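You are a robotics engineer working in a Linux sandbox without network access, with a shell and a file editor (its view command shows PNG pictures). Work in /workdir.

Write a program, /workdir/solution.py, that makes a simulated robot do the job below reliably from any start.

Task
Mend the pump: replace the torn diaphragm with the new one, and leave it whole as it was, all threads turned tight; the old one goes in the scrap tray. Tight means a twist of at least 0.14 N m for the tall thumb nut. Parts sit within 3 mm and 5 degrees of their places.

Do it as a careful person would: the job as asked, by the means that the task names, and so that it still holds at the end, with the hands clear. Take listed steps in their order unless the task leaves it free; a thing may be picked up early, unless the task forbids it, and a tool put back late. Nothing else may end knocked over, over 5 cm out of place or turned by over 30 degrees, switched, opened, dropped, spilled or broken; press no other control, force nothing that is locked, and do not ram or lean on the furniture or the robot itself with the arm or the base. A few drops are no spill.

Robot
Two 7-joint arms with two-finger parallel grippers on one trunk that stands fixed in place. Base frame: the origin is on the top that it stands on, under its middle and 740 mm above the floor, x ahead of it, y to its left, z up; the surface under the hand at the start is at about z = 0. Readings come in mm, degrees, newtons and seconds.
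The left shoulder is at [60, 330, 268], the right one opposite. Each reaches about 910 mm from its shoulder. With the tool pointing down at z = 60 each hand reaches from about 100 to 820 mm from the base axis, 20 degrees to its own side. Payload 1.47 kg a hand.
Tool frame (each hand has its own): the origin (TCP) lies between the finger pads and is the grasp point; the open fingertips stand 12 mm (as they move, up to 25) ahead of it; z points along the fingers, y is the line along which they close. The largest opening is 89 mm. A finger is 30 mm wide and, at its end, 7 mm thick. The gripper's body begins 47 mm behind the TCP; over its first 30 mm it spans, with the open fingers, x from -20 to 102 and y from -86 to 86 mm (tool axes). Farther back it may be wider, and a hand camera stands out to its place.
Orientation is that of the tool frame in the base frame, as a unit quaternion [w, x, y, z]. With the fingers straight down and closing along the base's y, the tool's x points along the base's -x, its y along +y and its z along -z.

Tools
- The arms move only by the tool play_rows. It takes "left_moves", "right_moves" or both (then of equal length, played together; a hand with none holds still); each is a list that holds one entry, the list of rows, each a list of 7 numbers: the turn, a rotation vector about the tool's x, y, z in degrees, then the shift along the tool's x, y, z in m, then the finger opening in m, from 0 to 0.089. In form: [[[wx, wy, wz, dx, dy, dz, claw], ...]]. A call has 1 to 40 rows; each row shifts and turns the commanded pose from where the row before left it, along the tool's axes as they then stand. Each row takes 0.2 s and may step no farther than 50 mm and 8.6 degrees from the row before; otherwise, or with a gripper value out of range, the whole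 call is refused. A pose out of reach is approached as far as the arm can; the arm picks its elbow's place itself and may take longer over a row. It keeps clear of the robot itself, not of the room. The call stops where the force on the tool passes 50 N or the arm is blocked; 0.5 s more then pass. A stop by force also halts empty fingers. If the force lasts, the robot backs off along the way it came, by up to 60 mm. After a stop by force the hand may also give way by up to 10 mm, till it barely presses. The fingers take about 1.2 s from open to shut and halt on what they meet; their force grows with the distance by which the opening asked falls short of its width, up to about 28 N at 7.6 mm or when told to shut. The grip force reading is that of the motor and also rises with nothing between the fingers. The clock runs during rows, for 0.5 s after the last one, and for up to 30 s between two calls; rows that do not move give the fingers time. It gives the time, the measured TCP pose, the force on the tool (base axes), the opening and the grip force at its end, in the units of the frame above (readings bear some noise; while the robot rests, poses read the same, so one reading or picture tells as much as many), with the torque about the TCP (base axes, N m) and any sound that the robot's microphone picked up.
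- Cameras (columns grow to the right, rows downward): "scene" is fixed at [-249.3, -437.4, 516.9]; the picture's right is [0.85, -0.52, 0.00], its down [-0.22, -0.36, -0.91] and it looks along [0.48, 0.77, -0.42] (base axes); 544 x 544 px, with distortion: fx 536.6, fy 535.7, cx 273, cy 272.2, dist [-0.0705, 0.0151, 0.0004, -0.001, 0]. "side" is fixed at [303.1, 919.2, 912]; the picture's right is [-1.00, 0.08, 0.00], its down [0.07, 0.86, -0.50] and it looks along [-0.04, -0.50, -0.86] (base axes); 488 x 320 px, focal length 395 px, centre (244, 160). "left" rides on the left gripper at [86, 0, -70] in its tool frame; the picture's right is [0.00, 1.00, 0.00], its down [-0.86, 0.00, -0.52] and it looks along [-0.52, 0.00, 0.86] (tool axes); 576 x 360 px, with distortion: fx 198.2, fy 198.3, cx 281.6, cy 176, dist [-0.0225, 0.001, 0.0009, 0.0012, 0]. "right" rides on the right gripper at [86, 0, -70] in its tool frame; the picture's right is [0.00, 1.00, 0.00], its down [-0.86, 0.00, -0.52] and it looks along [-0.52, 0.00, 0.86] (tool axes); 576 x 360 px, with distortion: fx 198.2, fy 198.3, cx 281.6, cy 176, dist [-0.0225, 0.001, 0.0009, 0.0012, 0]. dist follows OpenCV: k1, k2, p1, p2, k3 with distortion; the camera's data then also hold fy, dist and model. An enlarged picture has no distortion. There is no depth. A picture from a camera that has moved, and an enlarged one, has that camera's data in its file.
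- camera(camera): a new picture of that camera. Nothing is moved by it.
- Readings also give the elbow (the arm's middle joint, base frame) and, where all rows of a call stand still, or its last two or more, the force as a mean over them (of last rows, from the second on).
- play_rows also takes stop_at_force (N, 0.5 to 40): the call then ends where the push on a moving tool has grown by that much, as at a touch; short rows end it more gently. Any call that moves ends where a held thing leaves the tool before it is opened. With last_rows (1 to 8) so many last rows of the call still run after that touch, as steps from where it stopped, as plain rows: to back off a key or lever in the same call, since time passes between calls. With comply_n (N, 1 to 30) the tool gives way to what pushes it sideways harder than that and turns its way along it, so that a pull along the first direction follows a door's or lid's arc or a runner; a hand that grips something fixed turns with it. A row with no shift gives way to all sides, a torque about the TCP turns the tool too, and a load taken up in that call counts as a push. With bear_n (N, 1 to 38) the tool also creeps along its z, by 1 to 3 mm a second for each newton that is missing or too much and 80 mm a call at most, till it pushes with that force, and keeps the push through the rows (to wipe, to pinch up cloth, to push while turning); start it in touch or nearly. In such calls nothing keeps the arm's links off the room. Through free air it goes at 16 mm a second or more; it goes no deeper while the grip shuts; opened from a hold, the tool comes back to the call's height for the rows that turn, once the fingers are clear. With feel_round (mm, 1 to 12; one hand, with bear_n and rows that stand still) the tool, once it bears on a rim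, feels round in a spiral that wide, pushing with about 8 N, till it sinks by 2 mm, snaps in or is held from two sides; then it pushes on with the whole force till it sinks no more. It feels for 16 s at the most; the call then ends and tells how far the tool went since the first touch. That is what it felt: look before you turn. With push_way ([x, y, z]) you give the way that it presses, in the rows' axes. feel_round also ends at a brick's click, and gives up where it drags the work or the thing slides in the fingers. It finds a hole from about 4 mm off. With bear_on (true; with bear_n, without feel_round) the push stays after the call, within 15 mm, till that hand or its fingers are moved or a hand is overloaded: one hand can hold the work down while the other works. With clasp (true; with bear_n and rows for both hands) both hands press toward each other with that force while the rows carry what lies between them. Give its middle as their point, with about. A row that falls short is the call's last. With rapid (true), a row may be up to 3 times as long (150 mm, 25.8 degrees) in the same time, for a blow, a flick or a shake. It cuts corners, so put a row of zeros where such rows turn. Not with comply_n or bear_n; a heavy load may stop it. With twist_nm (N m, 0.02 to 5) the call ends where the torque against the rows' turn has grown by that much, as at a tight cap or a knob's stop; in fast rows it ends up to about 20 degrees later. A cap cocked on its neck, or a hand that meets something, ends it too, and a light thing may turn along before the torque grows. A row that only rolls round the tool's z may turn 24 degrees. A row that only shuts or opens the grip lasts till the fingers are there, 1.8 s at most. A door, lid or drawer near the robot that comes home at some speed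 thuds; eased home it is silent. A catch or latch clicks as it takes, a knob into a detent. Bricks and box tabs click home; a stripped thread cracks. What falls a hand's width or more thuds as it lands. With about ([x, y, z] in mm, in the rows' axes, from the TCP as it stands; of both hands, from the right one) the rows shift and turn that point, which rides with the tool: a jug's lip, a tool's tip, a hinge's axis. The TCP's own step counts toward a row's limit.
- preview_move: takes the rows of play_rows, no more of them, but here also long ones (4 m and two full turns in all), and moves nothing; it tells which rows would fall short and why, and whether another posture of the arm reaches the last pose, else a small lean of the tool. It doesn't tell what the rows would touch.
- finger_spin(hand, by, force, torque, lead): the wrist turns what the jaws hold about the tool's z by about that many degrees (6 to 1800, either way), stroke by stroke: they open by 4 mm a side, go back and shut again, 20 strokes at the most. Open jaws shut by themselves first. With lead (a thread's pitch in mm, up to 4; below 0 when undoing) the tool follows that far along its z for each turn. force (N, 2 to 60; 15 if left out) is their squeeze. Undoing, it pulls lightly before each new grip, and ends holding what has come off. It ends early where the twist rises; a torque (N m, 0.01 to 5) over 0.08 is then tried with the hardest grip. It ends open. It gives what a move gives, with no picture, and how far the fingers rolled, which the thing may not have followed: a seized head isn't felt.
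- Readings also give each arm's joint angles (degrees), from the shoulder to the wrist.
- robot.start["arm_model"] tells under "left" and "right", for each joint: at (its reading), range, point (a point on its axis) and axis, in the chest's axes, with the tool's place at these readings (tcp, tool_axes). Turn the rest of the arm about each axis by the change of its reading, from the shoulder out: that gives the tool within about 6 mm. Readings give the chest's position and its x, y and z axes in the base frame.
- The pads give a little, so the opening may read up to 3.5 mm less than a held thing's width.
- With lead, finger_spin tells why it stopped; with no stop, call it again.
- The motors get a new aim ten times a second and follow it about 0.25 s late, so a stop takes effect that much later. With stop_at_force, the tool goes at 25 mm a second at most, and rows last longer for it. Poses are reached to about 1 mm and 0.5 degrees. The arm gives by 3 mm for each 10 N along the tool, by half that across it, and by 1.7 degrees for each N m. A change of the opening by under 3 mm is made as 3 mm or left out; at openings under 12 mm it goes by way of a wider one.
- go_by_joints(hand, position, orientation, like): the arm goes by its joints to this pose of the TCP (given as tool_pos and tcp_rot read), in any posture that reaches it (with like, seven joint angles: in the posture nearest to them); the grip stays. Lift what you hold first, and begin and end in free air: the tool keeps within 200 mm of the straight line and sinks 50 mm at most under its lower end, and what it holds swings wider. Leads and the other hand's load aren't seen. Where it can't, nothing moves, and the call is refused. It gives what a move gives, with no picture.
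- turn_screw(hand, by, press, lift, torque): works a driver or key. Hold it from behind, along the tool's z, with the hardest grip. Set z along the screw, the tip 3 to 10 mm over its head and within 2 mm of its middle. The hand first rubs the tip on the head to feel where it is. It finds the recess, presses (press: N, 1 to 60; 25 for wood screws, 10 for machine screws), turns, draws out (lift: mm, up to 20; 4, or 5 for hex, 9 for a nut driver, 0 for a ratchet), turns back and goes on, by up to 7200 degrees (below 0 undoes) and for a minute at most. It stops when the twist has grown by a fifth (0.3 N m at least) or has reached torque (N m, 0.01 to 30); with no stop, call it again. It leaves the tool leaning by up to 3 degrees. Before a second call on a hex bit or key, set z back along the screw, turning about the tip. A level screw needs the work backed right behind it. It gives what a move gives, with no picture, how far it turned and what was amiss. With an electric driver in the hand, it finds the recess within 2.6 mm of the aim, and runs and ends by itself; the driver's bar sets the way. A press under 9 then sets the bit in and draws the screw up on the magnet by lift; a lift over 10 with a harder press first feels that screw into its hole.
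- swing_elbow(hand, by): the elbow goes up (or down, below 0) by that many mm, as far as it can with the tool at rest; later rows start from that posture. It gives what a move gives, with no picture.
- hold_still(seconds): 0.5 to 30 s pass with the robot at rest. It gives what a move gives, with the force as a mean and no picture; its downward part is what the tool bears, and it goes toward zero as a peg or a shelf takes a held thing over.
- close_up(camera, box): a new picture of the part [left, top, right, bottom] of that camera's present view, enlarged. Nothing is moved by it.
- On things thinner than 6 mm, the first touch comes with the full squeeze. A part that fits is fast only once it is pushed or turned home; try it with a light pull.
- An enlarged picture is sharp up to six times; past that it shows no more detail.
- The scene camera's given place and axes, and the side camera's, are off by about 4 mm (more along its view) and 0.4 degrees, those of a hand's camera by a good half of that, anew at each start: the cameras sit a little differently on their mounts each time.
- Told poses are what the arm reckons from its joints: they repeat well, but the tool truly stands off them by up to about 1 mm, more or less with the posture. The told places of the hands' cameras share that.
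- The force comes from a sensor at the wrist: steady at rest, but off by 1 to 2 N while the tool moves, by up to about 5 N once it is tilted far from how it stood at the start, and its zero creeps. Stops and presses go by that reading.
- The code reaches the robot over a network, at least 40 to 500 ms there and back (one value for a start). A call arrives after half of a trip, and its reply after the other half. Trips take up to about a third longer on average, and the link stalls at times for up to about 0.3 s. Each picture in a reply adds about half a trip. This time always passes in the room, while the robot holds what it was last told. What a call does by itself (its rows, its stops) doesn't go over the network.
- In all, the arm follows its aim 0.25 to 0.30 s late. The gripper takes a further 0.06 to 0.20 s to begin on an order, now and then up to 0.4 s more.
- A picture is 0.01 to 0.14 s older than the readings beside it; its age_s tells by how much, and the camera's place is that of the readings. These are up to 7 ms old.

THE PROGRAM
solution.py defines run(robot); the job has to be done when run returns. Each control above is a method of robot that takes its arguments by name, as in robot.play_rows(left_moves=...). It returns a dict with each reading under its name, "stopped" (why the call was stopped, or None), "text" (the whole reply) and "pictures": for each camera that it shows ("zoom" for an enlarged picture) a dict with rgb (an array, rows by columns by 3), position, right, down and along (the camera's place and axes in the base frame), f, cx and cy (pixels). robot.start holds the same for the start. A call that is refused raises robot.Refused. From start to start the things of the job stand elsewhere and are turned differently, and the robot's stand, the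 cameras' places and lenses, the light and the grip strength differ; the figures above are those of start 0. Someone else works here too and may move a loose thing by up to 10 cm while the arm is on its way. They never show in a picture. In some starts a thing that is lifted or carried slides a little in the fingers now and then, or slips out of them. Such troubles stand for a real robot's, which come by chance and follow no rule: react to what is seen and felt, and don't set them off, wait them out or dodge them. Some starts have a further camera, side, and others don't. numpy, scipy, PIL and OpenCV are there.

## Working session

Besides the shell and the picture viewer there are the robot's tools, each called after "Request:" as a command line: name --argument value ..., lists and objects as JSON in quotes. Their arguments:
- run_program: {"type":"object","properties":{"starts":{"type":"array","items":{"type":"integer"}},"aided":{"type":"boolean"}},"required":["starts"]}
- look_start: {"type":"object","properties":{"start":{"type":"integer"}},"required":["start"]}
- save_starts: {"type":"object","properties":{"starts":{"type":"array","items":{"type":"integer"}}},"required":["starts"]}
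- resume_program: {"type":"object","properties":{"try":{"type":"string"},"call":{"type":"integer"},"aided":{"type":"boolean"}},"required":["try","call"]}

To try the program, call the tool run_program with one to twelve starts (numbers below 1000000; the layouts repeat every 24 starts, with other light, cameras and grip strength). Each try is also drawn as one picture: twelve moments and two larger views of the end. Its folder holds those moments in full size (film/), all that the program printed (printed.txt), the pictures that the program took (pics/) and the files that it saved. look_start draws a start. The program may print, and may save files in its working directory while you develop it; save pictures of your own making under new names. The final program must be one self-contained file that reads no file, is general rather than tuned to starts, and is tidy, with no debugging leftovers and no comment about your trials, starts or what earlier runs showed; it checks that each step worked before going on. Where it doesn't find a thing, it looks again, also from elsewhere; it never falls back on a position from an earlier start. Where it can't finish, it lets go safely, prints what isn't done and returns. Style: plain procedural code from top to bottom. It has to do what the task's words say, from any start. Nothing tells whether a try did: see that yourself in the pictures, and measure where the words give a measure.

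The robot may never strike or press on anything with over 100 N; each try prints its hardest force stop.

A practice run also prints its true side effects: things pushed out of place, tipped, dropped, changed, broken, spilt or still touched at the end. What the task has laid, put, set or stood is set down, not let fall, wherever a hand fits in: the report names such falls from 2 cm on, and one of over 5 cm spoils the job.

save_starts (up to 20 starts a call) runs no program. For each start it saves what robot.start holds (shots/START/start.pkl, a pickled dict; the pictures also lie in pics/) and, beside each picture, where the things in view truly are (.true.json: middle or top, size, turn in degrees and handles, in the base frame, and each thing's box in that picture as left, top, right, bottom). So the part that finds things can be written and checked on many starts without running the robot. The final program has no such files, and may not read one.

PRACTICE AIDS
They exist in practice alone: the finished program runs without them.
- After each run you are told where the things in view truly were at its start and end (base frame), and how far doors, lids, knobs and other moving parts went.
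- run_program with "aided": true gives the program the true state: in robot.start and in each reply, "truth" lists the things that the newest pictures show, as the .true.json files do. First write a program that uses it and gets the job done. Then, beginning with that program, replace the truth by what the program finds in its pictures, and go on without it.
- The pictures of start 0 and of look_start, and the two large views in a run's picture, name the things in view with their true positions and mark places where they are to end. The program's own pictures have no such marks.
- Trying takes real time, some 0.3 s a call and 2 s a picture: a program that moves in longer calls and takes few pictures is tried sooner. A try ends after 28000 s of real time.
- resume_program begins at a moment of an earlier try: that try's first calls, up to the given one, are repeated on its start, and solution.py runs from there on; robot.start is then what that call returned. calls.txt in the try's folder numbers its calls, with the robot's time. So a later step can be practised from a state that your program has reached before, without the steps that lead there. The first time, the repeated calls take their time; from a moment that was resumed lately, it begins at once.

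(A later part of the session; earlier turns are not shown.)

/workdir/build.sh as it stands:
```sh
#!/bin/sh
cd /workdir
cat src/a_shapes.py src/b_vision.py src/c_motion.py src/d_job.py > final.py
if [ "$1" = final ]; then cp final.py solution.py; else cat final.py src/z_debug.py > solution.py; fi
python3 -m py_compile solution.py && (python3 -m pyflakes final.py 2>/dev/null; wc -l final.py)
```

```bash
cd /workdir && ./build.sh && wc -l src/*.py solution.py && cat src/d_job.py
```

```text
1427 final.py
   151 src/a_shapes.py
   314 src/b_vision.py
   315 src/c_motion.py
   647 src/d_job.py
    73 src/z_debug.py
  1500 solution.py
  3000 total


# ---------------------------------------------------------------- finding the things

def photograph(bot, point=None, size=0, hiding=(), load=False):
    """A picture by the working hand's camera: all of its view, or the part within size of a point.

    What the hand holds is masked out, unless it is the load that is to be looked at.
    """
    if point is None:
        pic = call(bot, "camera", camera=bot.hand)["pictures"][bot.hand]
    else:
        (place, axes), lens = measured(bot), bot.robot.start["pictures"][bot.hand]
        lens = dict(lens, position=place + axes @ CAMERA_AT, axes=CAMERA_AXES @ axes.T, mount=np.zeros(6))
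        frame = np.array(lens["rgb"].shape[1::-1])
        zoom = np.clip(2 * size * lens["f"] / np.linalg.norm(point[:3] - lens["position"]) / frame[1], 1 / 6, 0.85)
        half = zoom * frame / 2
        middle = np.clip(project(lens, point[:3]), half, frame - half)
        pic = call(bot, "close_up", camera=bot.hand, box=[*map(float, middle - half), *map(float, middle + half)])
        pic = pic["pictures"]["zoom"]
    if bot.held and not load:
        part = PARTS[bot.held]
        round_it = disc(max(s.radius for s in part.shape) + 2, -4, part.shape[-1].high, None)
        hiding = [*hiding, *corners([round_it], above(here(bot), -part.grip))]
    return prepare(pic, bot.mount[bot.hand], max(reading(bot, "gripper_width"), 0), bot.tint.get(bot.hand), hiding)


def take_hand(bot, hand):
    bot.hand = hand
    bot.aim, bot.opening = measured(bot), float(np.clip(reading(bot, "gripper_width"), 0, 89))


def survey(bot):
    """Raise the hand where it stands and look all round."""
    pose = here(bot)
    pose[2] = 470
    move(bot, pose, 40)
    pose, views = polar_here(bot), []
    for roll in np.copysign(1, pose[3]) * np.array([135, 45, -45, -135]):
        by_joints(bot, np.array([*pose[:3], roll, 0]))
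        views.append(photograph(bot))
    bot.tint[bot.hand] = np.median([view["table"][1:3] for view in views], 0)
    bot.views += views


def stand_aside(bot):
    """Draw the hand in over its own base, out of the other's way."""
    outward, _, _, roll, _ = polar_here(bot)
    if not by_joints(bot, np.array([outward, 150, 540, roll, 0])):
        raise Unfinished(f"the {bot.hand} arm finds no way aside")


def pump_shape(bot):
    return PUMP + [s for name, seat in bot.fitted.items() for s in shifted(SHAPES[name], *seat)]


def pump_names(bot):
    return ["pump", *bot.fitted]


def pump_top(bot):
    return to_base(bot.at["pump"], [0, 0, 130])


def set_pump(bot, pose):
    bot.at["pump"] = pose
    for name, seat in bot.fitted.items():
        bot.at[name] = np.append(to_base(pose, seat), pose[3])


def set_fitted(bot, name, rise):
    bot.fitted[name] = np.add(PARTS[name].seat, [0.0, 0.0, rise])
    set_pump(bot, bot.at["pump"])


def off_seat(bot, name):
    """How far a part is from its place on the pump."""
    return np.linalg.norm(np.subtract(bot.fitted.get(name, np.inf), PARTS[name].seat))


def on_table(bot, points):
    """How far points lie inside the table's edge."""
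    return -side_gap(TABLE[0], to_local(bot.table, points))


def spot_in_views(bot, solids, step):
    """The likeliest pose of a shape on the table in the wide views."""
    poses, scores = search(bot.views, solids, bot.table * [1, 1, 0, 0], 780, step, np.arange(0, 360, 8), edges=False)
    return best_of(poses, np.where(on_table(bot, poses[..., :3]) > 0, scores, -1))[0]


def find_things(bot):
    """Note roughly where the large things stand."""
    bot.table, _ = best_of(*search(bot.views, TABLE, np.array([50, 0, 0, 0]), 500, 10, np.arange(0, 180, 1.5)))
    set_pump(bot, spot_in_views(bot, pump_shape(bot), 10))
    bot.at["tray"] = spot_in_views(bot, TRAY, 10)
    bot.at["board"] = spot_in_views(bot, BOARD + shifted(NEW, 0, 0, BOARD[0].high), 7)
    bot.at["new diaphragm"] = bot.at["board"] + [0, 0, BOARD[0].high, 0]
    pose = spot_in_views(bot, LEAFLET, 14)
    pose, score = best_of(*search(bot.views, LEAFLET, pose, 60, 4, pose[3] + np.arange(-12, 13, 1.5)))
    if score > 0.33:
        bot.at["leaflet"] = pose


def view_from_above(bot, point, heights, shun=()):
    """Bring the camera over a point, best at the first of the heights and at a yaw well away from those to shun."""
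    goals, prices = [], []
    for (rank, height), back, yaw in itertools.product(enumerate(heights), (40, 0, -60), range(0, 360, 20)):
        goals.append([*(point[:2] - back * unit(yaw)), point[2] + height, yaw, 0])
        prices.append(25 * rank + 0.4 * abs(back - 40) + 3 * max([0, *(100 - abs(wrap(yaw - old)) for old in shun)]))
    return approach(bot, goals, prices=np.array(prices)) is not None


def check_pump(bot):
    """Measure the pump's place anew from where the hand is. False if it isn't seen where it was."""
    pics, solids, slack = [photograph(bot, pump_top(bot) + [0, 0, 15], 75)], pump_shape(bot), (1.5, 1.5, 0.5, 0.7)
    fits = [refine(pics, solids, bot.at["pump"], slack)]
    if fits[0][2] < 0.68:
        fits.append(refine(pics, solids, locate(pics, solids, bot.at["pump"], 15, 10)[0], slack))
    pose, _, share = max(fits, key=lambda fit: fit[2])
    if share > 0.55:
        set_pump(bot, pose)
    return share > 0.55


def calibrate(bot):
    """Work out how the camera sits on the hand, from views of the pump at several yaws."""
    for least in (0.75, 0.7, 0.6):
        find(bot, "pump")
        pics, yaws = [], []
        for _ in range(4):
            if pics:
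                view_from_above(bot, pump_top(bot), (120, 170), yaws[1:] or yaws)
            pics.append(photograph(bot, pump_top(bot), 80))
            bot.views.append(photograph(bot))
            yaws.append(here(bot)[3])
        pose, mount, share = fit_mount(pics, pump_shape(bot), bot.at["pump"])
        if share > least:
            bot.mount[bot.hand] = mount
            return set_pump(bot, pose)
    raise Unfinished("the pump doesn't look as it should")


def see_pump(bot, guess, span):
    pic = photograph(bot, to_base(guess, [0, 0, 130]), span + 40)
    pose, score = locate([pic], pump_shape(bot), guess, span, 40 if span < 150 else 180)
    if score > 0.3:
        set_pump(bot, pose)
    return score > 0.3


def see(bot, name, guess, span):
    """Look from where the hand is for a loose thing within a span of a guess, and note where it is."""
    if name == "pump":
        return see_pump(bot, guess, span)
    others = [other for other in ("pump", *PARTS) if other not in (name, bot.held, *bot.astray)]
    pic = photograph(bot, guess[:3] + [0, 0, 10], span + 53,
                     [piece for other in others for piece in corners(SHAPES[other], bot.at[other])])
    near_board = name in PARTS and np.linalg.norm(guess[:2] - bot.at["board"][:2]) < span + 150
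    turn = 0 if "diaphragm" in name else 20 if span < 30 else 180
    fits = []
    for height in {guess[2], 0, near_board * BOARD[0].high}:
        start = np.array([*guess[:2], height, guess[3]])
        fit = locate_nut(pic, start, span) if name in NUTS else (*locate([pic], SHAPES[name], start, span, turn), UPRIGHT)
        fits.append((*fit, height))
    pose, score, tilt, height = max(fits, key=lambda fit: fit[1])
    if score < (0.66 if name in NUTS else 0.45 if name in PARTS else 0.25):
        return False
    bot.at[name], bot.tilt[name] = np.array([*pose[:2], height, pose[3]]), tilt
    bot.astray.discard(name)
    return True


def see_on_pump(bot, name):
    """Look from where the hand is for a part that has slipped onto the pump: into its place, or short of it."""
    part, pump = PARTS[name], bot.at["pump"]
    pic = photograph(bot, pump_top(bot) + [0, 0, 15], 75)
    on_studs = STUD_TOP - part.seat[2]
    fits = []
    for rise in (LOOSE,) if name in NUTS else (0, 5) if part.yaws is None else (0, on_studs / 2, on_studs):
        start = np.append(to_base(pump, np.add(part.seat, [0, 0, rise])), pump[3])
        fits.append((*locate([pic], part.shape, start, 20 if rise and name not in NUTS else 4, 10 * bool(part.yaws)), rise))
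    pose, score, rise = max(fits, key=lambda fit: fit[1])
    if score < 0.5:
        return False
    bot.astray.discard(name)
    set_fitted(bot, name, rise)
    if np.linalg.norm(pose[:2] - bot.at[name][:2]) > 2.2:
        bot.fitted[name][:2] = to_local(pump, pose[:3])[:2]
        set_pump(bot, pump)
    return True


def look_for(bot, name):
    """Look for a thing that may not be where it was: near there from several sides, then all over the table."""
    last, top, yaws = bot.at[name], np.array([0, 0, 130 if name == "pump" else 0]), []
    if name in PARTS and np.linalg.norm(last[:2] - pump_top(bot)[:2]) < 150:
        find(bot, "pump")
        for _ in range(2):
            view_from_above(bot, pump_top(bot), (100, 140), yaws)
            yaws.append(here(bot)[3])
            if see_on_pump(bot, name):
                return True
    yaws = []
    for span in (110, 180, 250):
        view_from_above(bot, last[:3] + top, (180, 220, 130), yaws)
        yaws.append(here(bot)[3])
        if see(bot, name, last, span):
            return True
    lookouts = level_grid(bot.table, 3, 220, 0).reshape(-1, 3)
    lookouts = lookouts[(on_table(bot, lookouts) > 0) & (np.linalg.norm(lookouts[:, :2] - BASES[bot.hand], axis=1) < 650)]
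    return any(view_from_above(bot, spot + top, (220, 280, 160)) and see(bot, name, np.append(spot, 0), 180)
               for spot in sorted(lookouts, key=lambda spot: np.linalg.norm(spot - last[:3])))


def find(bot, name):
    if not look_for(bot, name):
        raise Unfinished(f"the {name} isn't found")


# ---------------------------------------------------------------- handling the parts

LEAN = 12
TRIES = 10


def seat_lean(bot, name):
    """The hand's lean at a part's seat: outward where that lies close under the arm's shoulder."""
    point = to_base(bot.at["pump"], np.add(PARTS[name].seat, [0, 0, PARTS[name].grip - 5]))
    cramped = np.linalg.norm(point[:2] - BASES[bot.hand]) < 148 or not forearm(bot, pinch(point, 0))[1]
    return LEAN * cramped


def pump_grips(bot, name, seat, yaws=None):
    """Hand poses that hold a part at a place on the pump; if no yaws against the pump are given, at all that fit."""
    part, pump, lean = PARTS[name], bot.at["pump"], seat_lean(bot, name)
    if yaws is None:
        yaws = TOWARD_STUDS if lean and "diaphragm" in name else part.pump_yaws
    return np.array([pinch(to_base(pump, np.add(seat, [0, 0, part.grip])), pump[3] + yaw, lean) for yaw in yaws])


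def outward_prices(bot, goals):
    """A leaning hand does best with the wrist outermost."""
    return 2 * np.abs(polar(bot, goals)[:, 3]) * (goals[:, 4] > 0)


def can_tip(tilt, yaw, lean):
    """Whether a fallen nut can be tipped toward upright when it is gripped at this yaw against its own and this lean."""
    return lean > 0 and (tilt == UPSIDE_DOWN or tilt == LYING and abs(wrap(yaw)) < 90)


def grips(bot, name):
    """The hand poses that grip a part where it is, and their prices: best are those that suit its seat too."""
    part, pose, tilt = PARTS[name], bot.at[name], bot.tilt.get(name)
    if name in bot.fitted:
        goals = pump_grips(bot, name, bot.fitted[name])
        return goals, outward_prices(bot, goals)
    yaws = np.array((0, 180) if tilt == LYING else part.yaws or range(0, 360, 15))
    prices = np.zeros(len(yaws))
    if part.yaws:
        there = pump_grips(bot, name, part.seat, yaws)
        prices = 8 * np.maximum(20 - clearance(bot, there, pump_names(bot)), 0) \
            + 8 * np.maximum(np.abs(polar(bot, there)[:, 3]) - 120, 0)
    choices = list(itertools.product(zip(yaws, prices), (0, LEAN)))
    goals = np.array([pinch(pose[:3] + [0, 0, part.grip], pose[3] + yaw, lean) for (yaw, _), lean in choices])
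    return goals, np.array([price - 2000 * can_tip(tilt, yaw, lean) + 1000 * (lean != seat_lean(bot, name))
                            for (yaw, price), lean in choices])


def reach_for(bot, name, grips_of, hover):
    """Go over a part and look at it once more from there. Gives the hand's pose for the grip."""
    for _ in range(TRIES):
        goals, prices = grips_of(bot, name)
        goal = approach(bot, goals, hover, pump_names(bot) if name in bot.fitted else [name, "board", "tray"], prices)
        if goal is None:
            raise Unfinished(f"the hand can't get at the {name}")
        straighten(bot)
        tilt = bot.tilt.get(name)
        if not (check_pump(bot) if name in bot.fitted else see(bot, name, bot.at[name], 12)):
            find(bot, "pump" if name in bot.fitted else name)
            continue
        changes = grips_of(bot, name)[0] - goal
        changes[:, 3] = wrap(changes[:, 3])
        change = min(changes, key=np.linalg.norm)
        if np.linalg.norm(change) < 25 and bot.tilt.get(name) == tilt:
            return goal + change
    raise Unfinished(f"the {name} isn't seen clearly enough to take it")


def pick_up(bot, name):
    """Grip a part and lift it straight up till it is clear. Gives whether the hand then holds it."""
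    part = PARTS[name]
    hover = 55 if name not in bot.fitted else 30 if name in NUTS else 70
    set_jaws(bot, part.opening)
    goal = reach_for(bot, name, grips, hover)
    move(bot, above(goal, max(hover - 20, 30)))
    if lower(bot, goal, 5) < goal[2] + 6:
        set_jaws(bot, 0)
    if abs(reading(bot, "gripper_width") - part.width) > 3:
        bot.fitted.pop(name, None)
        bot.astray.add(name)
    elif name in NUTS and name in bot.fitted and lower(bot, above(goal, 9), 5) < goal[2] + 7:
        move(bot, goal, 4)
        set_fitted(bot, name, LOOSE - 2)
    else:
        bot.held, bot.held_yaw, bot.held_lean = name, goal[3] - bot.at[name][3], goal[4]
        height = STUD_TOP + 8 + most_slide(part) - bot.at[name][2] if name in bot.fitted else 30
        bot.fitted.pop(name, None)
        move(bot, above(goal, height), 10)
        return bot.held is not None
    set_jaws(bot, part.opening)
    move(bot, above(goal, hover))
    return False


def free_spots(bot, name):
    """Places for a part on the bare table, the handiest first, each with its price."""
    pump = bot.at["pump"]
    reach = max(np.hypot(s.x, s.y) + s.radius for s in SHAPES[name])
    grid = level_grid(pump, 40, 12, 0)
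    bare = np.max([paint_map([view], "table", grid) for view in bot.views], 0)
    bare = cv2.erode(cv2.blur(np.float32(bare), (2, 2)), np.ones((2 * int(reach / 12) + 3,) * 2))
    room = np.minimum(gap(TRUNK, grid + [0, 0, 5]), on_table(bot, grid) - 30)
    for other, pose in bot.at.items():
        if other != name:
            room = np.minimum(room, np.min([side_gap(s, to_local(pose, grid)) for s in SHAPES[other]], 0))
    distance = np.linalg.norm(grid[..., :2] - BASES[bot.hand], axis=-1)
    price = np.linalg.norm(grid - pump[:3], axis=-1) + 200 * np.maximum(0.6 - bare, 0) \
        + 2 * np.maximum(reach + 60 - room, 0) + 1.5 * np.maximum(290 - distance, 0)
    price[(room < reach + 32) | (distance < 230) | (distance > 600)] = np.inf
    spots = []
    while price.min() < np.inf:
        spots.append((grid.reshape(-1, 3)[price.argmin()], price.min()))
        price[np.linalg.norm(grid - spots[-1][0], axis=-1) < 35] = np.inf
    return spots


def let_go(bot, rise):
    """Open the jaws on a part that stands, and rise."""
    name, bot.held = bot.held, None
    set_jaws(bot, PARTS[name].opening)
    move(bot, above(here(bot), rise), 15)


def set_down(bot, goal, height):
    """Lower the held part till it stands on a surface at about this height, leave it there and look at it."""
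    name = bot.held
    move(bot, above(goal, 20))
    if bot.held:
        lower(bot, above(goal, -4))
    if bot.held:
        place = goal[:2] - FINGER_TIP * unit(goal[4])[1] * unit(goal[3])
        bot.at[name] = np.array([*place, height, goal[3] - bot.held_yaw])
        let_go(bot, 55)
        if not see(bot, name, bot.at[name], 12):
            bot.astray.add(name)


def park(bot):
    """Put the held part on the table. A fallen nut is tipped onto its foot, or else laid so that it can be."""
    name, tilt, goals, prices = bot.held, bot.tilt.get(bot.held), [], []
    ways = [(roll, bot.held_lean, 2 * abs(wrap(roll - bot.held_yaw)) * (tilt == LYING)) for roll in range(-135, 136, 30)]
    if can_tip(tilt, bot.held_yaw, bot.held_lean):
        ways = [(0, bot.held_lean - LYING + short, 10 * short) for short in (0, 5, 10)]
    for (spot, price), (roll, lean, extra) in itertools.product(free_spots(bot, name), ways):
        goals += rolled(bot, spot + [0, 0, PARTS[name].grip], lean, [roll])
        prices.append(price + extra)
    goal = approach(bot, goals, 30, prices=np.array(prices)) if goals else None
    if bot.held and goal is None:
        raise Unfinished(f"there is no place to put the {name}")
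    if bot.held:
        set_down(bot, goal, 0)


def held_offset(bot):
    """How the held part has shifted and turned in the jaws, as far as that is clearly seen."""
    part, place, yaw = PARTS[bot.held], reading(bot, "tool_pos"), here(bot)[3]
    meant = np.append(place - pinch(np.array([0, 0, part.grip]), yaw, bot.held_lean)[:3], yaw - bot.held_yaw)
    pic = photograph(bot, place - [0, 0, 20], 60 if part.yaws else 30, load=True)
    slack = (2, 2, 3, 2) if part.yaws else (0.2, 0.2, 3, 0)
    fits = [refine([pic], part.shape, meant - [0, 0, slide, 0], slack) for slide in np.arange(0, most_slide(part), 4)]
    pose, _, share = max(fits, key=lambda fit: fit[2])
    return np.append(pose - meant, 0) * (share > 0.5)


def insert(bot):
    """Put the held part in its place on the pump, feeling for the studs if it lands on them.

    It is let go only if it has gone down to the height of its seat, or a nut to the start of its thread.
    """
    name, part = bot.held, PARTS[bot.held]
    rise = LOOSE if name in NUTS else 0
    seat = np.add(part.seat, [0, 0, rise])
    on_studs = STUD_TOP - seat[2]
    hover = on_studs + most_slide(part) + 9
    for _ in range(3):
        goals = pump_grips(bot, name, seat, [bot.held_yaw] if part.yaws else None)
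        goal = approach(bot, goals, hover, pump_names(bot), outward_prices(bot, goals))
        if not bot.held or goal is None:
            return
        yaw = goal[3] - bot.at["pump"][3]
        if check_pump(bot):
            break
        find(bot, "pump")
    else:
        return
    goal = pump_grips(bot, name, seat, [yaw])[0]
    if bot.held and "diaphragm" not in name:
        goal -= held_offset(bot)
    move(bot, above(goal, on_studs + 12), 8)
    for force in (4, 8, 12):
        short = lower(bot, above(goal, -3), force) - goal[2] if bot.held else 0
        if bot.held and (abs(short - on_studs) < 3.5 or "diaphragm" in name and 3.5 <= short < 7):
            play(bot, [[0] * 7] * 2, bear_n=5 if name in NUTS else 8, feel_round=4, push_way=downward(bot).tolist())
            bot.aim = measured(bot)
            goal[[0, 1, 3]] = here(bot)[[0, 1, 3]]
            short = here(bot)[2] - goal[2]
        if short < 3.5:
            break
    if bot.held and short < 3.5:
        set_fitted(bot, name, rise)
        let_go(bot, 30 if name in NUTS else 70)
    else:
        move(bot, above(goal, hover), 10)


# ---------------------------------------------------------------- the thumb nuts

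TURN_GRIP = 39.5
TURN_OPENING = 32


def turning_grips(bot, name):
    point = bot.at[name][:3] + [0, 0, TURN_GRIP]
    goals = np.array(rolled(bot, point)) + [0, 0, 0, 0, seat_lean(bot, name)]
    return goals, outward_prices(bot, goals)


def roll_rows(bot, angle, opening, rise=0, step=24):
    """Rows that turn the hand about the upright, anticlockwise as seen from above, while it rises."""
    up = -downward(bot)
    count = max(int(np.ceil(abs(angle) / (min(step, 8) if up[0] else step))), 1)
    totals = np.linspace(0, 1, count + 1)[:, None] * np.append(angle * up, rise * up)
    return [[*row, opening / 1000] for row in (np.diff(totals.round(1), axis=0) / np.repeat([1, 1000], 3)).tolist()]


def stroke_rows(bot, angle):
    """Grip a nut, turn it along its thread of 1 mm pitch, let go and turn back."""
    return roll_rows(bot, 0, 0) + roll_rows(bot, angle, 0, angle / 360) \
        + roll_rows(bot, 0, TURN_OPENING) + roll_rows(bot, -angle, TURN_OPENING)


def straddle(bot, name, direction):
    """Set the open jaws about a nut's head and wind them back. Gives the angles of a stroke and of the winding."""
    set_jaws(bot, TURN_OPENING)
    for _ in range(3):
        goal = reach_for(bot, name, turning_grips, 24)
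        move(bot, above(goal, 18))
        if lower(bot, goal, 5) < goal[2] + 2:
            break
        move(bot, above(goal, 24))
    else:
        raise Unfinished(f"the jaws don't get round the {name}")
    free = {}
    for way in (-1, 1):
        poses = goal + np.outer(way * np.arange(8, 300, 8), [0, 0, 0, 1, 0])
        rolls = polar_here(bot)[3] + poses[:, 3] - goal[3]
        clear = np.cumprod((clearance(bot, poses, pump_names(bot)) > -12) & (np.abs(rolls) < 150)).sum()
        reached = in_reach(bot, poses[:clear])[0] if clear else 0
        free[way] = 8 * (reached if reached == clear else max(reached - 1, 0))
    stroke = min(free[-1] + free[1], 240)
    if stroke < 16:
        raise Unfinished(f"there is no room to turn the {name}")
    back = np.clip(stroke / 2 + direction * polar_here(bot)[3], stroke - free[direction], free[-direction])
    play(bot, roll_rows(bot, -direction * back, TURN_OPENING))
    return direction * stroke, -direction * back


def withdraw(bot, wound):
    """Take the open jaws off a nut the way they came."""
    play(bot, roll_rows(bot, -wound, TURN_OPENING))
    move(bot, above(here(bot), 20))


def turn_back(bot, start):
    """Open the jaws where a stroke has stopped and go back to its start, a polar pose."""
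    play(bot, roll_rows(bot, 0, TURN_OPENING) + roll_rows(bot, start[3] - polar_here(bot)[3], TURN_OPENING))
    move(bot, unpolar(bot, start))


def make_stroke(bot, start, angle, **options):
    """Make a stroke from a polar pose, which then follows the thread. Gives the reason if it was stopped."""
    stopped = play(bot, stroke_rows(bot, angle), **options)
    start[2] = max(start[2] + angle / 360, PARTS[NUTS[0]].seat[2] + TURN_GRIP)
    if stopped:
        turn_back(bot, start)
    elif np.linalg.norm(bot.aim[0] - unpolar(bot, start)[:3]) > 0.3:
        move(bot, unpolar(bot, start))
    return stopped


def unscrew(bot, name):
    """Turn a nut back till it should sit loose on its stud."""
    stroke, wound = straddle(bot, name, 1)
    start = polar_here(bot)
    for _ in range(int(np.ceil(360 * (LOOSE + 0.6 - off_seat(bot, name)) / stroke))):
        make_stroke(bot, start, stroke)
    withdraw(bot, wound)
    set_fitted(bot, name, LOOSE)


def tighten(bot, stroke):
    """Turn a seated nut on slowly till the jaws nearly slip. Gives whether the twist needed was felt."""
    start = polar_here(bot)
    for twist in (0.2, 0.17, 0.15):
        stopped = play(bot, roll_rows(bot, 0, 0) + roll_rows(bot, max(stroke, -48), 0, step=2), twist_nm=twist)
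        turn_back(bot, start)
        if stopped and "torque" in stopped:
            return True
    return False


def fasten(bot, name):
    """Run a nut down its stud and turn it tight. If it binds early it is backed off; if never, it is looked for."""
    stroke, wound = straddle(bot, name, -1)
    start, rise, tight = polar_here(bot), off_seat(bot, name), False
    while not tight and rise > -5:
        rise += stroke / 360
        if make_stroke(bot, start, stroke, twist_nm=0.1):
            tight = tighten(bot, stroke)
    withdraw(bot, wound)
    set_fitted(bot, name, 0)
    if not tight:
        del bot.fitted[name]
        bot.astray.add(name)
    elif rise > LOOSE / 2:
        unscrew(bot, name)


# ---------------------------------------------------------------- the job

def get_ready(bot):
    """Find the things, pick the arm that is nearer to the pump and put the other out of the way."""
    for hand in BASES:
        take_hand(bot, hand)
        survey(bot)
    find_things(bot)
    near, far = sorted(BASES, key=lambda hand: np.linalg.norm(BASES[hand] - bot.at["pump"][:2]))
    take_hand(bot, far)
    stand_aside(bot)
    take_hand(bot, near)
    calibrate(bot)
    find(bot, "new diaphragm")
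    find(bot, "tray")


def take_off(bot, name):
    """Take a part off the pump and put it on the table. A nut that isn't found is looked for again when it is needed."""
    for _ in range(TRIES):
        if name in bot.astray and name in NUTS and not look_for(bot, name):
            return
        if name in bot.astray:
            find(bot, name)
        if name not in bot.fitted:
            return
        if name in NUTS and off_seat(bot, name) < LOOSE:
            unscrew(bot, name)
        if pick_up(bot, name):
            park(bot)
    raise Unfinished(f"the {name} doesn't come off")


def scrap(bot, name):
    """Take a part out of the pump and lay it in the tray."""
    floor = TRAY[0].high
    for _ in range(TRIES):
        if name in bot.astray:
            find(bot, name)
        if not bot.held and not pick_up(bot, name):
            continue
        tray, goals, prices = bot.at["tray"], [], []
        for x, y, lean in itertools.product((0, -18, 18), (0, -10, 10), (0, 6, 12, 18)):
            goals += rolled(bot, to_base(tray, [x, y, floor + PARTS[name].grip]), lean)
            prices += [2 * np.hypot(x, y) + 20 * abs(lean - bot.held_lean)] * (len(goals) - len(prices))
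        goal = approach(bot, goals, 55, ["tray"], np.array(prices))
        if bot.held and (goal is None or not see(bot, "tray", tray, 130)):
            find(bot, "tray")
        elif bot.held and np.linalg.norm(bot.at["tray"][:2] - tray[:2]) < 10:
            set_down(bot, goal, floor)
            if name not in bot.astray:
                return
    raise Unfinished(f"the {name} doesn't get into the tray")


def put_on(bot, name):
    """Put a part in its place on the pump; a nut is turned tight. What is gripped askew is first put down anew."""
    for _ in range(TRIES):
        if name in bot.astray:
            find(bot, name)
        if off_seat(bot, name) < 1:
            return
        if name in NUTS and off_seat(bot, name) < LOOSE + 1:
            fasten(bot, name)
        elif pick_up(bot, name) and bot.held_lean == seat_lean(bot, name) and not bot.tilt.get(name):
            insert(bot)
        if bot.held:
            park(bot)
    raise Unfinished(f"the {name} doesn't go into its place")


def leave_off(bot):
    """Put down what the hand holds and take the hand clear."""
    try:
        if bot.held:
            park(bot)
    except (Unfinished, bot.robot.Refused):
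        lower(bot, above(here(bot), -here(bot)[2]))
        if bot.held:
            let_go(bot, 55)
    if "pump" in bot.at:
        view_from_above(bot, pump_top(bot), (200, 150))


def run(robot):
    bot = SimpleNamespace(robot=robot, reply=robot.start, views=[], tint={}, at={}, tilt={}, held=None, astray=set(),
                          mount={hand: np.zeros(6) for hand in BASES},
                          fitted={name: part.seat for name, part in PARTS.items() if name != "new diaphragm"})
    steps = [*[(take_off, name, "take off") for name in (*NUTS, "pump head", "valve plate")],
             (scrap, "torn diaphragm", "scrap"),
             *[(put_on, name, "fit") for name in ("new diaphragm", "valve plate", "pump head", *NUTS)]]
    can_wait = [(put_on, name) for name in NUTS]
    try:
        get_ready(bot)
        while steps:
            step, name, _ = steps[0]
            try:
                step(bot, name)
            except Unfinished:
                if bot.held or (step, name) not in can_wait:
                    raise
                can_wait.remove((step, name))
                steps.append(steps[0])
            steps.pop(0)
        print("The pump is mended and the torn diaphragm lies in the scrap tray.")
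    except (Unfinished, robot.Refused) as reason:
        print(f"Stopped: {reason}. Not done:", ", ".join(f"{verb} the {name}" for _, name, verb in steps))
    leave_off(bot)
```

```bash
cd /workdir && cat src/c_motion.py && cat src/z_debug.py
```

```text
# ---------------------------------------------------------------- moving

BASES = {"left": np.array([60, 330]), "right": np.array([60, -330])}
TRUNK = [disc(45, 0, 60, None, (-30, 0)), block(120, 50, 0, 125, None, (-10, 0)),
         *[disc(26, z, z + 60, None, (14 - 0.21 * z, 0)) for z in range(120, 780, 60)],
         *[disc(radius, 0, top, None, at) for at in BASES.values() for radius, top in ((66, 15), (40, 330))]]
FINGER_TIP = 24


class Unfinished(Exception):
    """A step that can't be done."""


def call(bot, tool, **arguments):
    """Use a tool of the robot, keep its readings, and notice if the load has left the jaws."""
    reply = getattr(bot.robot, tool)(**arguments)
    if "left_tool_pos" in reply:
        before, bot.reply = reading(bot, "tool_pos"), reply
        if bot.held and reading(bot, "gripper_width") < 0.6 * PARTS[bot.held].width:
            place = reading(bot, "tool_pos") if reply.get("stopped") else before
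            bot.at[bot.held] = np.array([*place[:2], 0, 0])
            bot.astray.add(bot.held)
            bot.held = None
    return reply


def reading(bot, name):
    return np.array(bot.reply[f"{bot.hand}_{name}"], float)


def measured(bot):
    return reading(bot, "tool_pos"), Rotation.from_quat(np.roll(reading(bot, "tcp_rot"), -1)).as_matrix()


def tool_axes(pose):
    return spin(pose[3]) @ Rotation.from_euler("y", pose[4], degrees=True).as_matrix() @ np.diag([1, -1, -1])


def here(bot):
    place, axes = bot.aim
    return np.array([*place, bearing(axes[:, 1]) + 90, np.degrees(np.arctan2(-axes[2, 0], -axes[2, 2]))])


def downward(bot):
    """Straight down in the tool's axes, taking the hand's lean to the nearest step of 4 degrees."""
    upright, leaning = unit(4 * np.round(here(bot)[4] / 4))
    return np.array([leaning, 0, upright])


def above(pose, height):
    return pose + np.array([0, 0, height, 0, 0])


def after_row(aim, row):
    return aim[0] + aim[1] @ row[3:6] * 1000, aim[1] @ Rotation.from_rotvec(row[:3], degrees=True).as_matrix()


def rows_through(bot, poses):
    rows, aim = [], bot.aim
    for pose in poses:
        turn = Rotation.from_matrix(aim[1].T @ tool_axes(pose)).as_rotvec(degrees=True)
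        shift = aim[1].T @ (pose[:3] - aim[0]) / 1000
        rows.append([*turn.round(1).tolist(), *shift.round(4).tolist(), bot.opening / 1000])
        aim = after_row(aim, rows[-1])
    return rows


def play(bot, rows, **options):
    """Play rows and keep track of the commanded pose. Gives the reason if they were stopped."""
    for first in range(0, len(rows), 40):
        stopped = call(bot, "play_rows", **{f"{bot.hand}_moves": [rows[first:first + 40]]}, **options)["stopped"]
        for row in rows[first:first + 40]:
            bot.aim = after_row(bot.aim, row)
        place, axes = measured(bot)
        off = Rotation.from_matrix(axes.T @ bot.aim[1]).magnitude()
        if stopped or np.linalg.norm(place - bot.aim[0]) > 4 or off > np.radians(2):
            bot.aim = place, axes
        if stopped:
            return stopped
    return None


def set_jaws(bot, opening):
    if opening != bot.opening:
        bot.opening = opening
        play(bot, [[0] * 6 + [opening / 1000]])


def effort(poses, step):
    """The rows needed from the first pose to each of the others."""
    change = np.diff(poses, axis=0)
    rows = np.maximum(np.linalg.norm(change[:, :3], axis=1) / step, np.linalg.norm(change[:, 3:], axis=1) / 7.8)
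    return np.concatenate([[0], np.cumsum(rows + 1e-6)])


def paced(poses, step):
    rows = effort(poses, step)
    times = np.linspace(0, rows[-1], int(rows[-1]) + 2)[1:]
    return list(np.array([np.interp(times, rows, column) for column in np.transpose(poses)]).T)


def move(bot, pose, step=25, **options):
    start = here(bot)
    start[3] = pose[3] + wrap(start[3] - pose[3])
    return play(bot, rows_through(bot, paced([start, pose], step)), **options)


def lower(bot, pose, force=4):
    """Go straight to a pose over or under the hand, slowly, up to a touch. Gives the height reached."""
    stopped = move(bot, pose, 4, stop_at_force=force)
    height = reading(bot, "tool_pos")[2]
    if stopped and "row's line" in stopped:
        bot.aim = np.array([*pose[:2], height]), tool_axes(pose)
    return height


def by_joints(bot, goal, share=1):
    """Go by the joints to a polar pose, with the arm that share of the way toward one upright plane."""
    pose, side, now = unpolar(bot, goal), 1 if bot.hand == "left" else -1, reading(bot, "joint angles")
    flat = now * [0, 1, 0, 1, 0, 1, 0] + side * np.array([-goal[0], 0, 0, 0, 0, 0, goal[3]])
    try:
        call(bot, "go_by_joints", hand=bot.hand, position=pose[:3].tolist(), like=(now + share * (flat - now)).tolist(),
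             orientation=np.roll(Rotation.from_matrix(tool_axes(pose)).as_quat(), 1).tolist())
    except bot.robot.Refused:
        return False
    bot.aim = measured(bot)
    return True


def straighten(bot):
    """Rows let the elbow drift to the side: bring it back in small steps, with the tool in its place."""
    pose, drift = polar_here(bot), abs(reading(bot, "joint angles")[2])
    for left in range(int(drift / 20) + (drift > 20), 0, -1):
        if not by_joints(bot, pose, 1 / left):
            return


def in_reach(bot, poses):
    """How many of the poses the arm gets through from its posture, and whether any posture reaches the last."""
    picks = np.unique(np.linspace(0, len(poses) - 1, 40).round().astype(int))
    text = call(bot, "preview_move", **{f"{bot.hand}_moves": [rows_through(bot, np.array(poses)[picks])]})["text"]
    short = re.search(r"short.*?row (\d+)", text, re.S)
    return np.append(0, picks + 1)[int(short[1]) - 1] if short else len(poses), "no clear posture" not in text


def polar(bot, poses):
    """Hand poses as [bearing, distance, z, roll, lean] about the arm's base; at no roll the camera is outermost."""
    offset = poses[..., :2] - BASES[bot.hand]
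    return np.stack([bearing(offset), np.linalg.norm(offset, axis=-1), poses[..., 2],
                     wrap(poses[..., 3] - bearing(offset)), poses[..., 4]], -1)


def unpolar(bot, poses):
    xy = BASES[bot.hand] + poses[..., 1:2] * unit(poses[..., 0])
    return np.concatenate([xy, poses[..., 2:3], poses[..., :1] + poses[..., 3:4], poses[..., 4:]], -1)


def polar_here(bot):
    now = polar(bot, here(bot))
    wrist = reading(bot, "joint angles")[6] * (1 if bot.hand == "left" else -1)
    now[3] = wrist + wrap(now[3] - wrist)
    return now


def pinch(point, yaw, lean=0):
    """The hand's pose with the TCP at a point; when leaning, with the fingertips where they would be without."""
    upright, leaning = unit(lean)
    height = point[2] + FINGER_TIP * (upright - 1) + 10 * abs(leaning)
    return np.array([*(point[:2] + FINGER_TIP * leaning * unit(yaw)), height, yaw, lean])


def rolled(bot, point, lean=0, rolls=range(-150, 151, 15)):
    return [pinch(point, bearing(point[:2] - BASES[bot.hand]) + roll, lean) for roll in rolls]


def most_slide(part):
    """How far a part can slide down in the jaws before they lose it."""
    return part.shape[-1].high + FINGER_TIP - part.grip


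def hand_balls(bot):
    """Balls [x, y, z, radius] round the hand and its load, wherever that may have slid, with z up from the TCP."""
    half = (PARTS[bot.held].width if bot.held else bot.opening) / 2
    balls = [(x, side * y, z, radius) for side in (-1, 1) for x, y, z, radius in (
        (-8, half + 2, -16, 8), (8, half + 2, -16, 8), (0, half + 5, 8, 17), (0, half + 18, 45, 26),
        (0, 25, 100, 45), (0, 25, 150, 45), (78, 18, 76, 30))]
    balls += [(-35, 0, 115, 35), (45, 0, 130, 40), (0, 0, 205, 48), (0, 0, 260, 52), (0, 0, 300, 48)]
    if bot.held:
        part = PARTS[bot.held]
        reach = max(np.hypot(s.x, s.y) + s.radius for s in part.shape)
        balls += [(*((reach - 10) * unit(angle)), 10 - depth, 10) for angle in range(0, 360, 36 if reach > 15 else 360)
                  for depth in (part.grip, part.grip + most_slide(part))]
    return np.array(balls, float)


def forearm(bot, poses):
    """Points from the elbow to the wrist of an arm in one upright plane, and whether its joints allow that."""
    flange = poses[..., :2] + 247 * unit(poses[..., 4])[..., 1:] * unit(poses[..., 3]) - BASES[bot.hand]
    tilt = poses[..., 4] * unit(poses[..., 3] - bearing(flange))[..., 0]
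    wrist = np.stack([np.linalg.norm(flange, axis=-1), poses[..., 2] + 247 * unit(poses[..., 4])[..., 0] - 268], -1) \
        - 76 * unit(-tilt)
    stretch = np.linalg.norm(wrist, axis=-1)
    elbow = 298 * unit(bearing(wrist) + np.degrees(np.arccos(np.clip(
        (stretch ** 2 + 298 ** 2 - 351 ** 2) / (2 * 298 * stretch), -1, 1))))
    arm = elbow[..., None, :] + np.linspace(0, 1, 6)[:, None] * (wrist - elbow)[..., None, :]
    points = np.concatenate([BASES[bot.hand] + arm[..., :1] * unit(bearing(flange))[..., None, :], arm[..., 1:] + 268], -1)
    return points, (139 < stretch) & (stretch < 635) & (bearing(wrist - elbow) + tilt > -168)


def clearance(bot, poses, skip=()):
    """The least room that the hand, its load and the forearm have at each pose; below zero where out of reach."""
    x, y, z, radii = hand_balls(bot).T
    (cos, sin), (upright, leaning) = (np.moveaxis(unit(poses[..., k, None]), -1, 0) for k in (3, 4))
    x, z = x * upright + z * leaning, z * upright - x * leaning
    centres = poses[..., None, :3] + np.stack([x * cos - y * sin, x * sin + y * cos, z], -1)
    arm, allowed = forearm(bot, poses)
    other = "right" if bot.hand == "left" else "left"
    *at, height = bot.reply[f"{other}_tool_pos"]
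    idle = [disc(70, 150, 1000, None, BASES[other]), disc(100, height - 20, 1000, None, at)]
    room = np.minimum((gap(TRUNK + idle, centres) - radii).min(-1), gap(TRUNK[:-4] + idle, arm).min(-1) - 45)
    centres, radii = np.concatenate([centres, arm[..., 3:, :]], -2), np.append(radii, [55, 55, 60])
    room = np.minimum(room, (centres[..., 2] - radii)[..., radii > 20].min(-1))
    for name, pose in bot.at.items():
        if name not in skip and name != bot.held:
            room = np.minimum(room, (gap(SHAPES[name], to_local(pose, centres)) - radii).min(-1) - 5)
    return np.where(allowed, room, -100)


def best_heights(bot, track, start, goal):
    """The cheapest heights along a level track: few steps, room to spare, and a load kept low."""
    floor = 25 + (PARTS[bot.held].grip if bot.held else 30)
    levels = np.unique([start, goal, *np.arange(floor, 400, 30)])
    poses = np.repeat(track[:, None], len(levels), 1)
    poses[..., 2] = levels
    room = np.where(levels < floor, -100, clearance(bot, poses))
    for end, height in ((0, start), (-1, goal)):
        straight_up = (levels >= height) & (levels <= height + 60)
        room[end, straight_up] = np.maximum(room[end, straight_up], 1)
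    toll = 2 * np.maximum(25 - room, 0) + (0.2 if bot.held else 0.002) * levels
    climb = np.abs(levels[:, None] - levels)
    costs, steps = np.where(levels == start, 0, np.inf), []
    for free, price in zip(room > 0, toll):
        blocked = np.cumsum(~free)
        open_way = (blocked[:, None] == blocked) & free[:, None] & free
        total = costs[:, None] + np.where(open_way, climb + 50 * (climb > 0) + np.maximum(price[:, None], price), np.inf)
        steps.append(total.argmin(0))
        costs = total.min(0)
    chosen = [np.flatnonzero(levels == goal)[0]]
    for step in steps[::-1]:
        chosen.append(step[chosen[-1]])
    return costs[chosen[0]], levels[chosen[::-1]]


def routes(bot, goal):
    """Clear ways to a pose round the arm's base, the best first, each a list of level and upright legs."""
    start, end, found = polar_here(bot), polar(bot, goal), []
    share = np.array([0, *np.linspace(0, 1, 41), 1])
    detours = [(None, 1), *[(via, 0.3) for via in (185, 250, 330, 430)], *[(via, 0.025) for via in (165, 205, 260)]]
    for (distance, ramp), roll in itertools.product(detours, (None, -90, -40, 40, 90)):
        track = start + share[:, None] * (end - start)
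        track[:, 2], track[1:-1, 4] = 0, max(start[4], end[4])
        for k, via, part in ((1, distance, ramp), (3, roll, 0.3)):
            if via is not None:
                track[:, k] += np.minimum(np.minimum(share, 1 - share) / part, 1) * (via - track[:, k])
        track = unpolar(bot, track)
        length = 40 * effort(track, 40)[-1]
        if found and length > min(cost for cost, _ in found) + 150:
            continue
        track = np.array([track[0], *paced(track, 25)])
        cost, heights = best_heights(bot, track, start[2], end[2])
        legs = [[above(track[0], heights[0])]]
        for pose, old, new in zip(track, heights, heights[1:]):
            legs[-1].append(above(pose, old))
            if new != old:
                legs += [[above(pose, old), above(pose, new)], [above(pose, new)]]
        if cost < np.inf:
            found.append((cost + length, [leg for leg in legs if effort([leg[0], *leg], 1)[-1] > 0.05]))
    return [legs for _, legs in sorted(found, key=lambda route: route[0])]


def approach(bot, goals, hover=0, skip=(), prices=0):
    """Go over the handiest of the goals that the hand can get down to. Gives that goal, or None.

    Where the arm's posture would stop it on the way, it goes most of that way, is straightened, and goes on.
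    """
    goals = np.array(goals)
    room = np.minimum(clearance(bot, goals, skip), clearance(bot, above(goals, hover)))
    rolls = polar(bot, goals)[:, 3]
    costs = prices + 0.3 * np.abs(rolls - polar_here(bot)[3]) + np.maximum(np.abs(rolls) - 110, 0) \
        + 3 * np.maximum(25 - room, 0)
    costs[(room <= 0) | (np.abs(rolls) > 160)] = np.inf
    load, fails = bot.held, np.zeros(len(goals))
    straighten(bot)
    while fails.sum() < 48 and costs.min() < np.inf and bot.held == load:
        best = costs.argmin()
        for legs in routes(bot, above(goals[best], hover))[:4]:
            poses = [pose for leg in legs for pose in [*paced(leg, 32 if load else 42), leg[-1]]]
            reached, reachable = in_reach(bot, [*poses, above(goals[best], hover), goals[best]])
            if reached == len(poses) + 2:
                return None if play(bot, rows_through(bot, poses)) else goals[best]
            if not reachable or reached > 6:
                break
        else:
            reachable = False
        fails[best] += 1 if reachable else 3
        if reachable:
            if play(bot, rows_through(bot, poses[:reached - 3])):
                return None
            straighten(bot)
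        if fails[best] >= 3:
            costs[best] = np.inf
            costs += 60 * (np.linalg.norm(goals[:, :3] - goals[best, :3], axis=1) < 80)
    return None


# ==== debug wrappers (development only)
import time as _t, traceback as _tb, pickle as _pk
np.set_printoptions(suppress=True, precision=2, linewidth=200)
_B = {}
def _log(*a):
    with open('log.txt', 'a') as f: print(f"{_B['bot'].reply['time']:6.1f}" if 'bot' in _B else '', '  ' * _B.get('d', 0), *a, file=f)
def _short(x):
    if isinstance(x, np.ndarray): return str(x.round(2)) if x.size < 8 else f'<{x.shape}>'
    if isinstance(x, (float, np.floating)): return f'{x:.2f}'
    if isinstance(x, tuple) and len(x) < 4: return '(' + ', '.join(_short(y) for y in x) + ')'
    if isinstance(x, (str, int, bool, np.bool_, np.integer, type(None))): return str(x)[:170]
    return '.'
def _wrap(name, enter=False):
    f = globals()[name]
    def g(*a, **k):
        if a and isinstance(a[0], SimpleNamespace): _B['bot'] = a[0]
        if enter: _log('>', name, *[_short(x) for x in a[1:] if _short(x) != '.'])
        _B['d'] = _B.get('d', 0) + 1; t = _t.process_time()
        try: r = f(*a, **k)
        finally: _B['d'] -= 1
        if not (name in ('refine', 'locate') and _B.get('inloc')): _log(name, *[_short(x) for x in a[1:] if _short(x) != '.' and not enter], '->', _short(r if name != 'refine' or 'mount_slack' in k else r[::2]), f'cpu{_t.process_time() - t:.1f}' if _t.process_time() - t > 1 else '')
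        return r
    globals()[name] = g
_locate0 = locate
def locate(*a):
    old = _B.get('inloc'); _B['inloc'] = True
    try: return _locate0(*a)
    finally: _B['inloc'] = old
for _n in ('get_ready', 'take_off', 'scrap', 'put_on', 'look_for', 'fasten', 'unscrew', 'insert', 'pick_up', 'park'): _wrap(_n, True)
for _n in ('locate', 'refine', 'approach', 'lower', 'straddle', 'tighten', 'see_on_pump', 'held_offset', 'spot_in_views', 'fit_mount', 'locate_nut'): _wrap(_n)
_straighten0 = straighten
def straighten(bot):
    a = reading(bot, 'joint angles')[2]; _straighten0(bot)
    if abs(a) > 20: _log('STRAIGHT', round(a), '->', reading(bot, 'joint angles').round())
_approach0 = approach
def approach(bot, *a, **k):
    r = _approach0(bot, *a, **k)
    if r is None:
        _B['k'] = _B.get('k', 0) + 1
        if _B['k'] < 4: _pk.dump(({n: v for n, v in vars(bot).items() if n not in ('robot', 'views', 'picture', 'reply')}, {n: v for n, v in bot.reply.items() if n != 'pictures'}, a, k), open(f"fail{_B['k']}.pkl", 'wb'))
    return r
_photograph0 = photograph
def photograph(bot, *a, **k):
    pic = _photograph0(bot, *a, **k)
    import sys as _s
    _B.setdefault('meta', []).append(dict(by=_s._getframe(1).f_code.co_name, time=bot.reply['time'], at=dict(bot.at), fitted=dict(bot.fitted), held=bot.held, mount=pic['mount'], tint=bot.tint.get(bot.hand), width=float(reading(bot, 'gripper_width')), hand=here(bot), position=pic['position'], f=pic['f']))
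    _pk.dump(_B['meta'], open('meta.pkl', 'wb'))
    return pic
_fit_mount0 = fit_mount
def fit_mount(*a):
    _B['inloc'] = True
    try: return _fit_mount0(*a)
    finally: _B['inloc'] = False
_call0 = call
def call(bot, tool, **k):
    _B['bot'] = bot; _B['n'] = _B.get('n', 0) + 1
    name = bot.held; r = _call0(bot, tool, **k)
    if name and not bot.held: _log('LOST', name, reading(bot, 'tool_pos'))
    if tool == 'preview_move' and 'short' in r['text']: _log('PREVIEW', len(k[bot.hand + '_moves'][0]), re.sub(r'(, \d+)+ ', '.. ', r['text'][r['text'].find('row'):])[:150].replace('\n', ' '))
    if r.get('stopped'): _log('STOP', r['stopped'][11:90], reading(bot, 'tool_pos'), 'F', reading(bot, 'ft_force'), 'T', reading(bot, 'torque')[2], 'w', reading(bot, 'gripper_width'))
    if 'heard' in r['text']: _log('HEARD', r['text'][r['text'].find('heard'):][:40].replace('\n', ' '))
    if tool in ('close_up', 'camera'):
        tr = [(t['name'][:9], t['centre'], t['yaw'], t['tilt']) for t in r.get('truth', []) if 'centre' in t]
        new = [t for t in tr if t not in _B.setdefault('tr', [])]; _B['tr'] += new
        _log('pic call', _B['n'], 'at', reading(bot, 'tool_pos'), 'roll %.0f' % polar_here(bot)[3], 'elb %.0f' % ((reading(bot, 'elbow')[:2] - BASES[bot.hand]) @ unit(polar(bot, here(bot))[0] + 90)), *(['TRUTH', new] if new else []))
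    return r
_run0 = run
def run(robot):
    try: _run0(robot)
    except Exception: _log(_tb.format_exc()); raise
    _log('END cpu', round(_t.process_time()))
```

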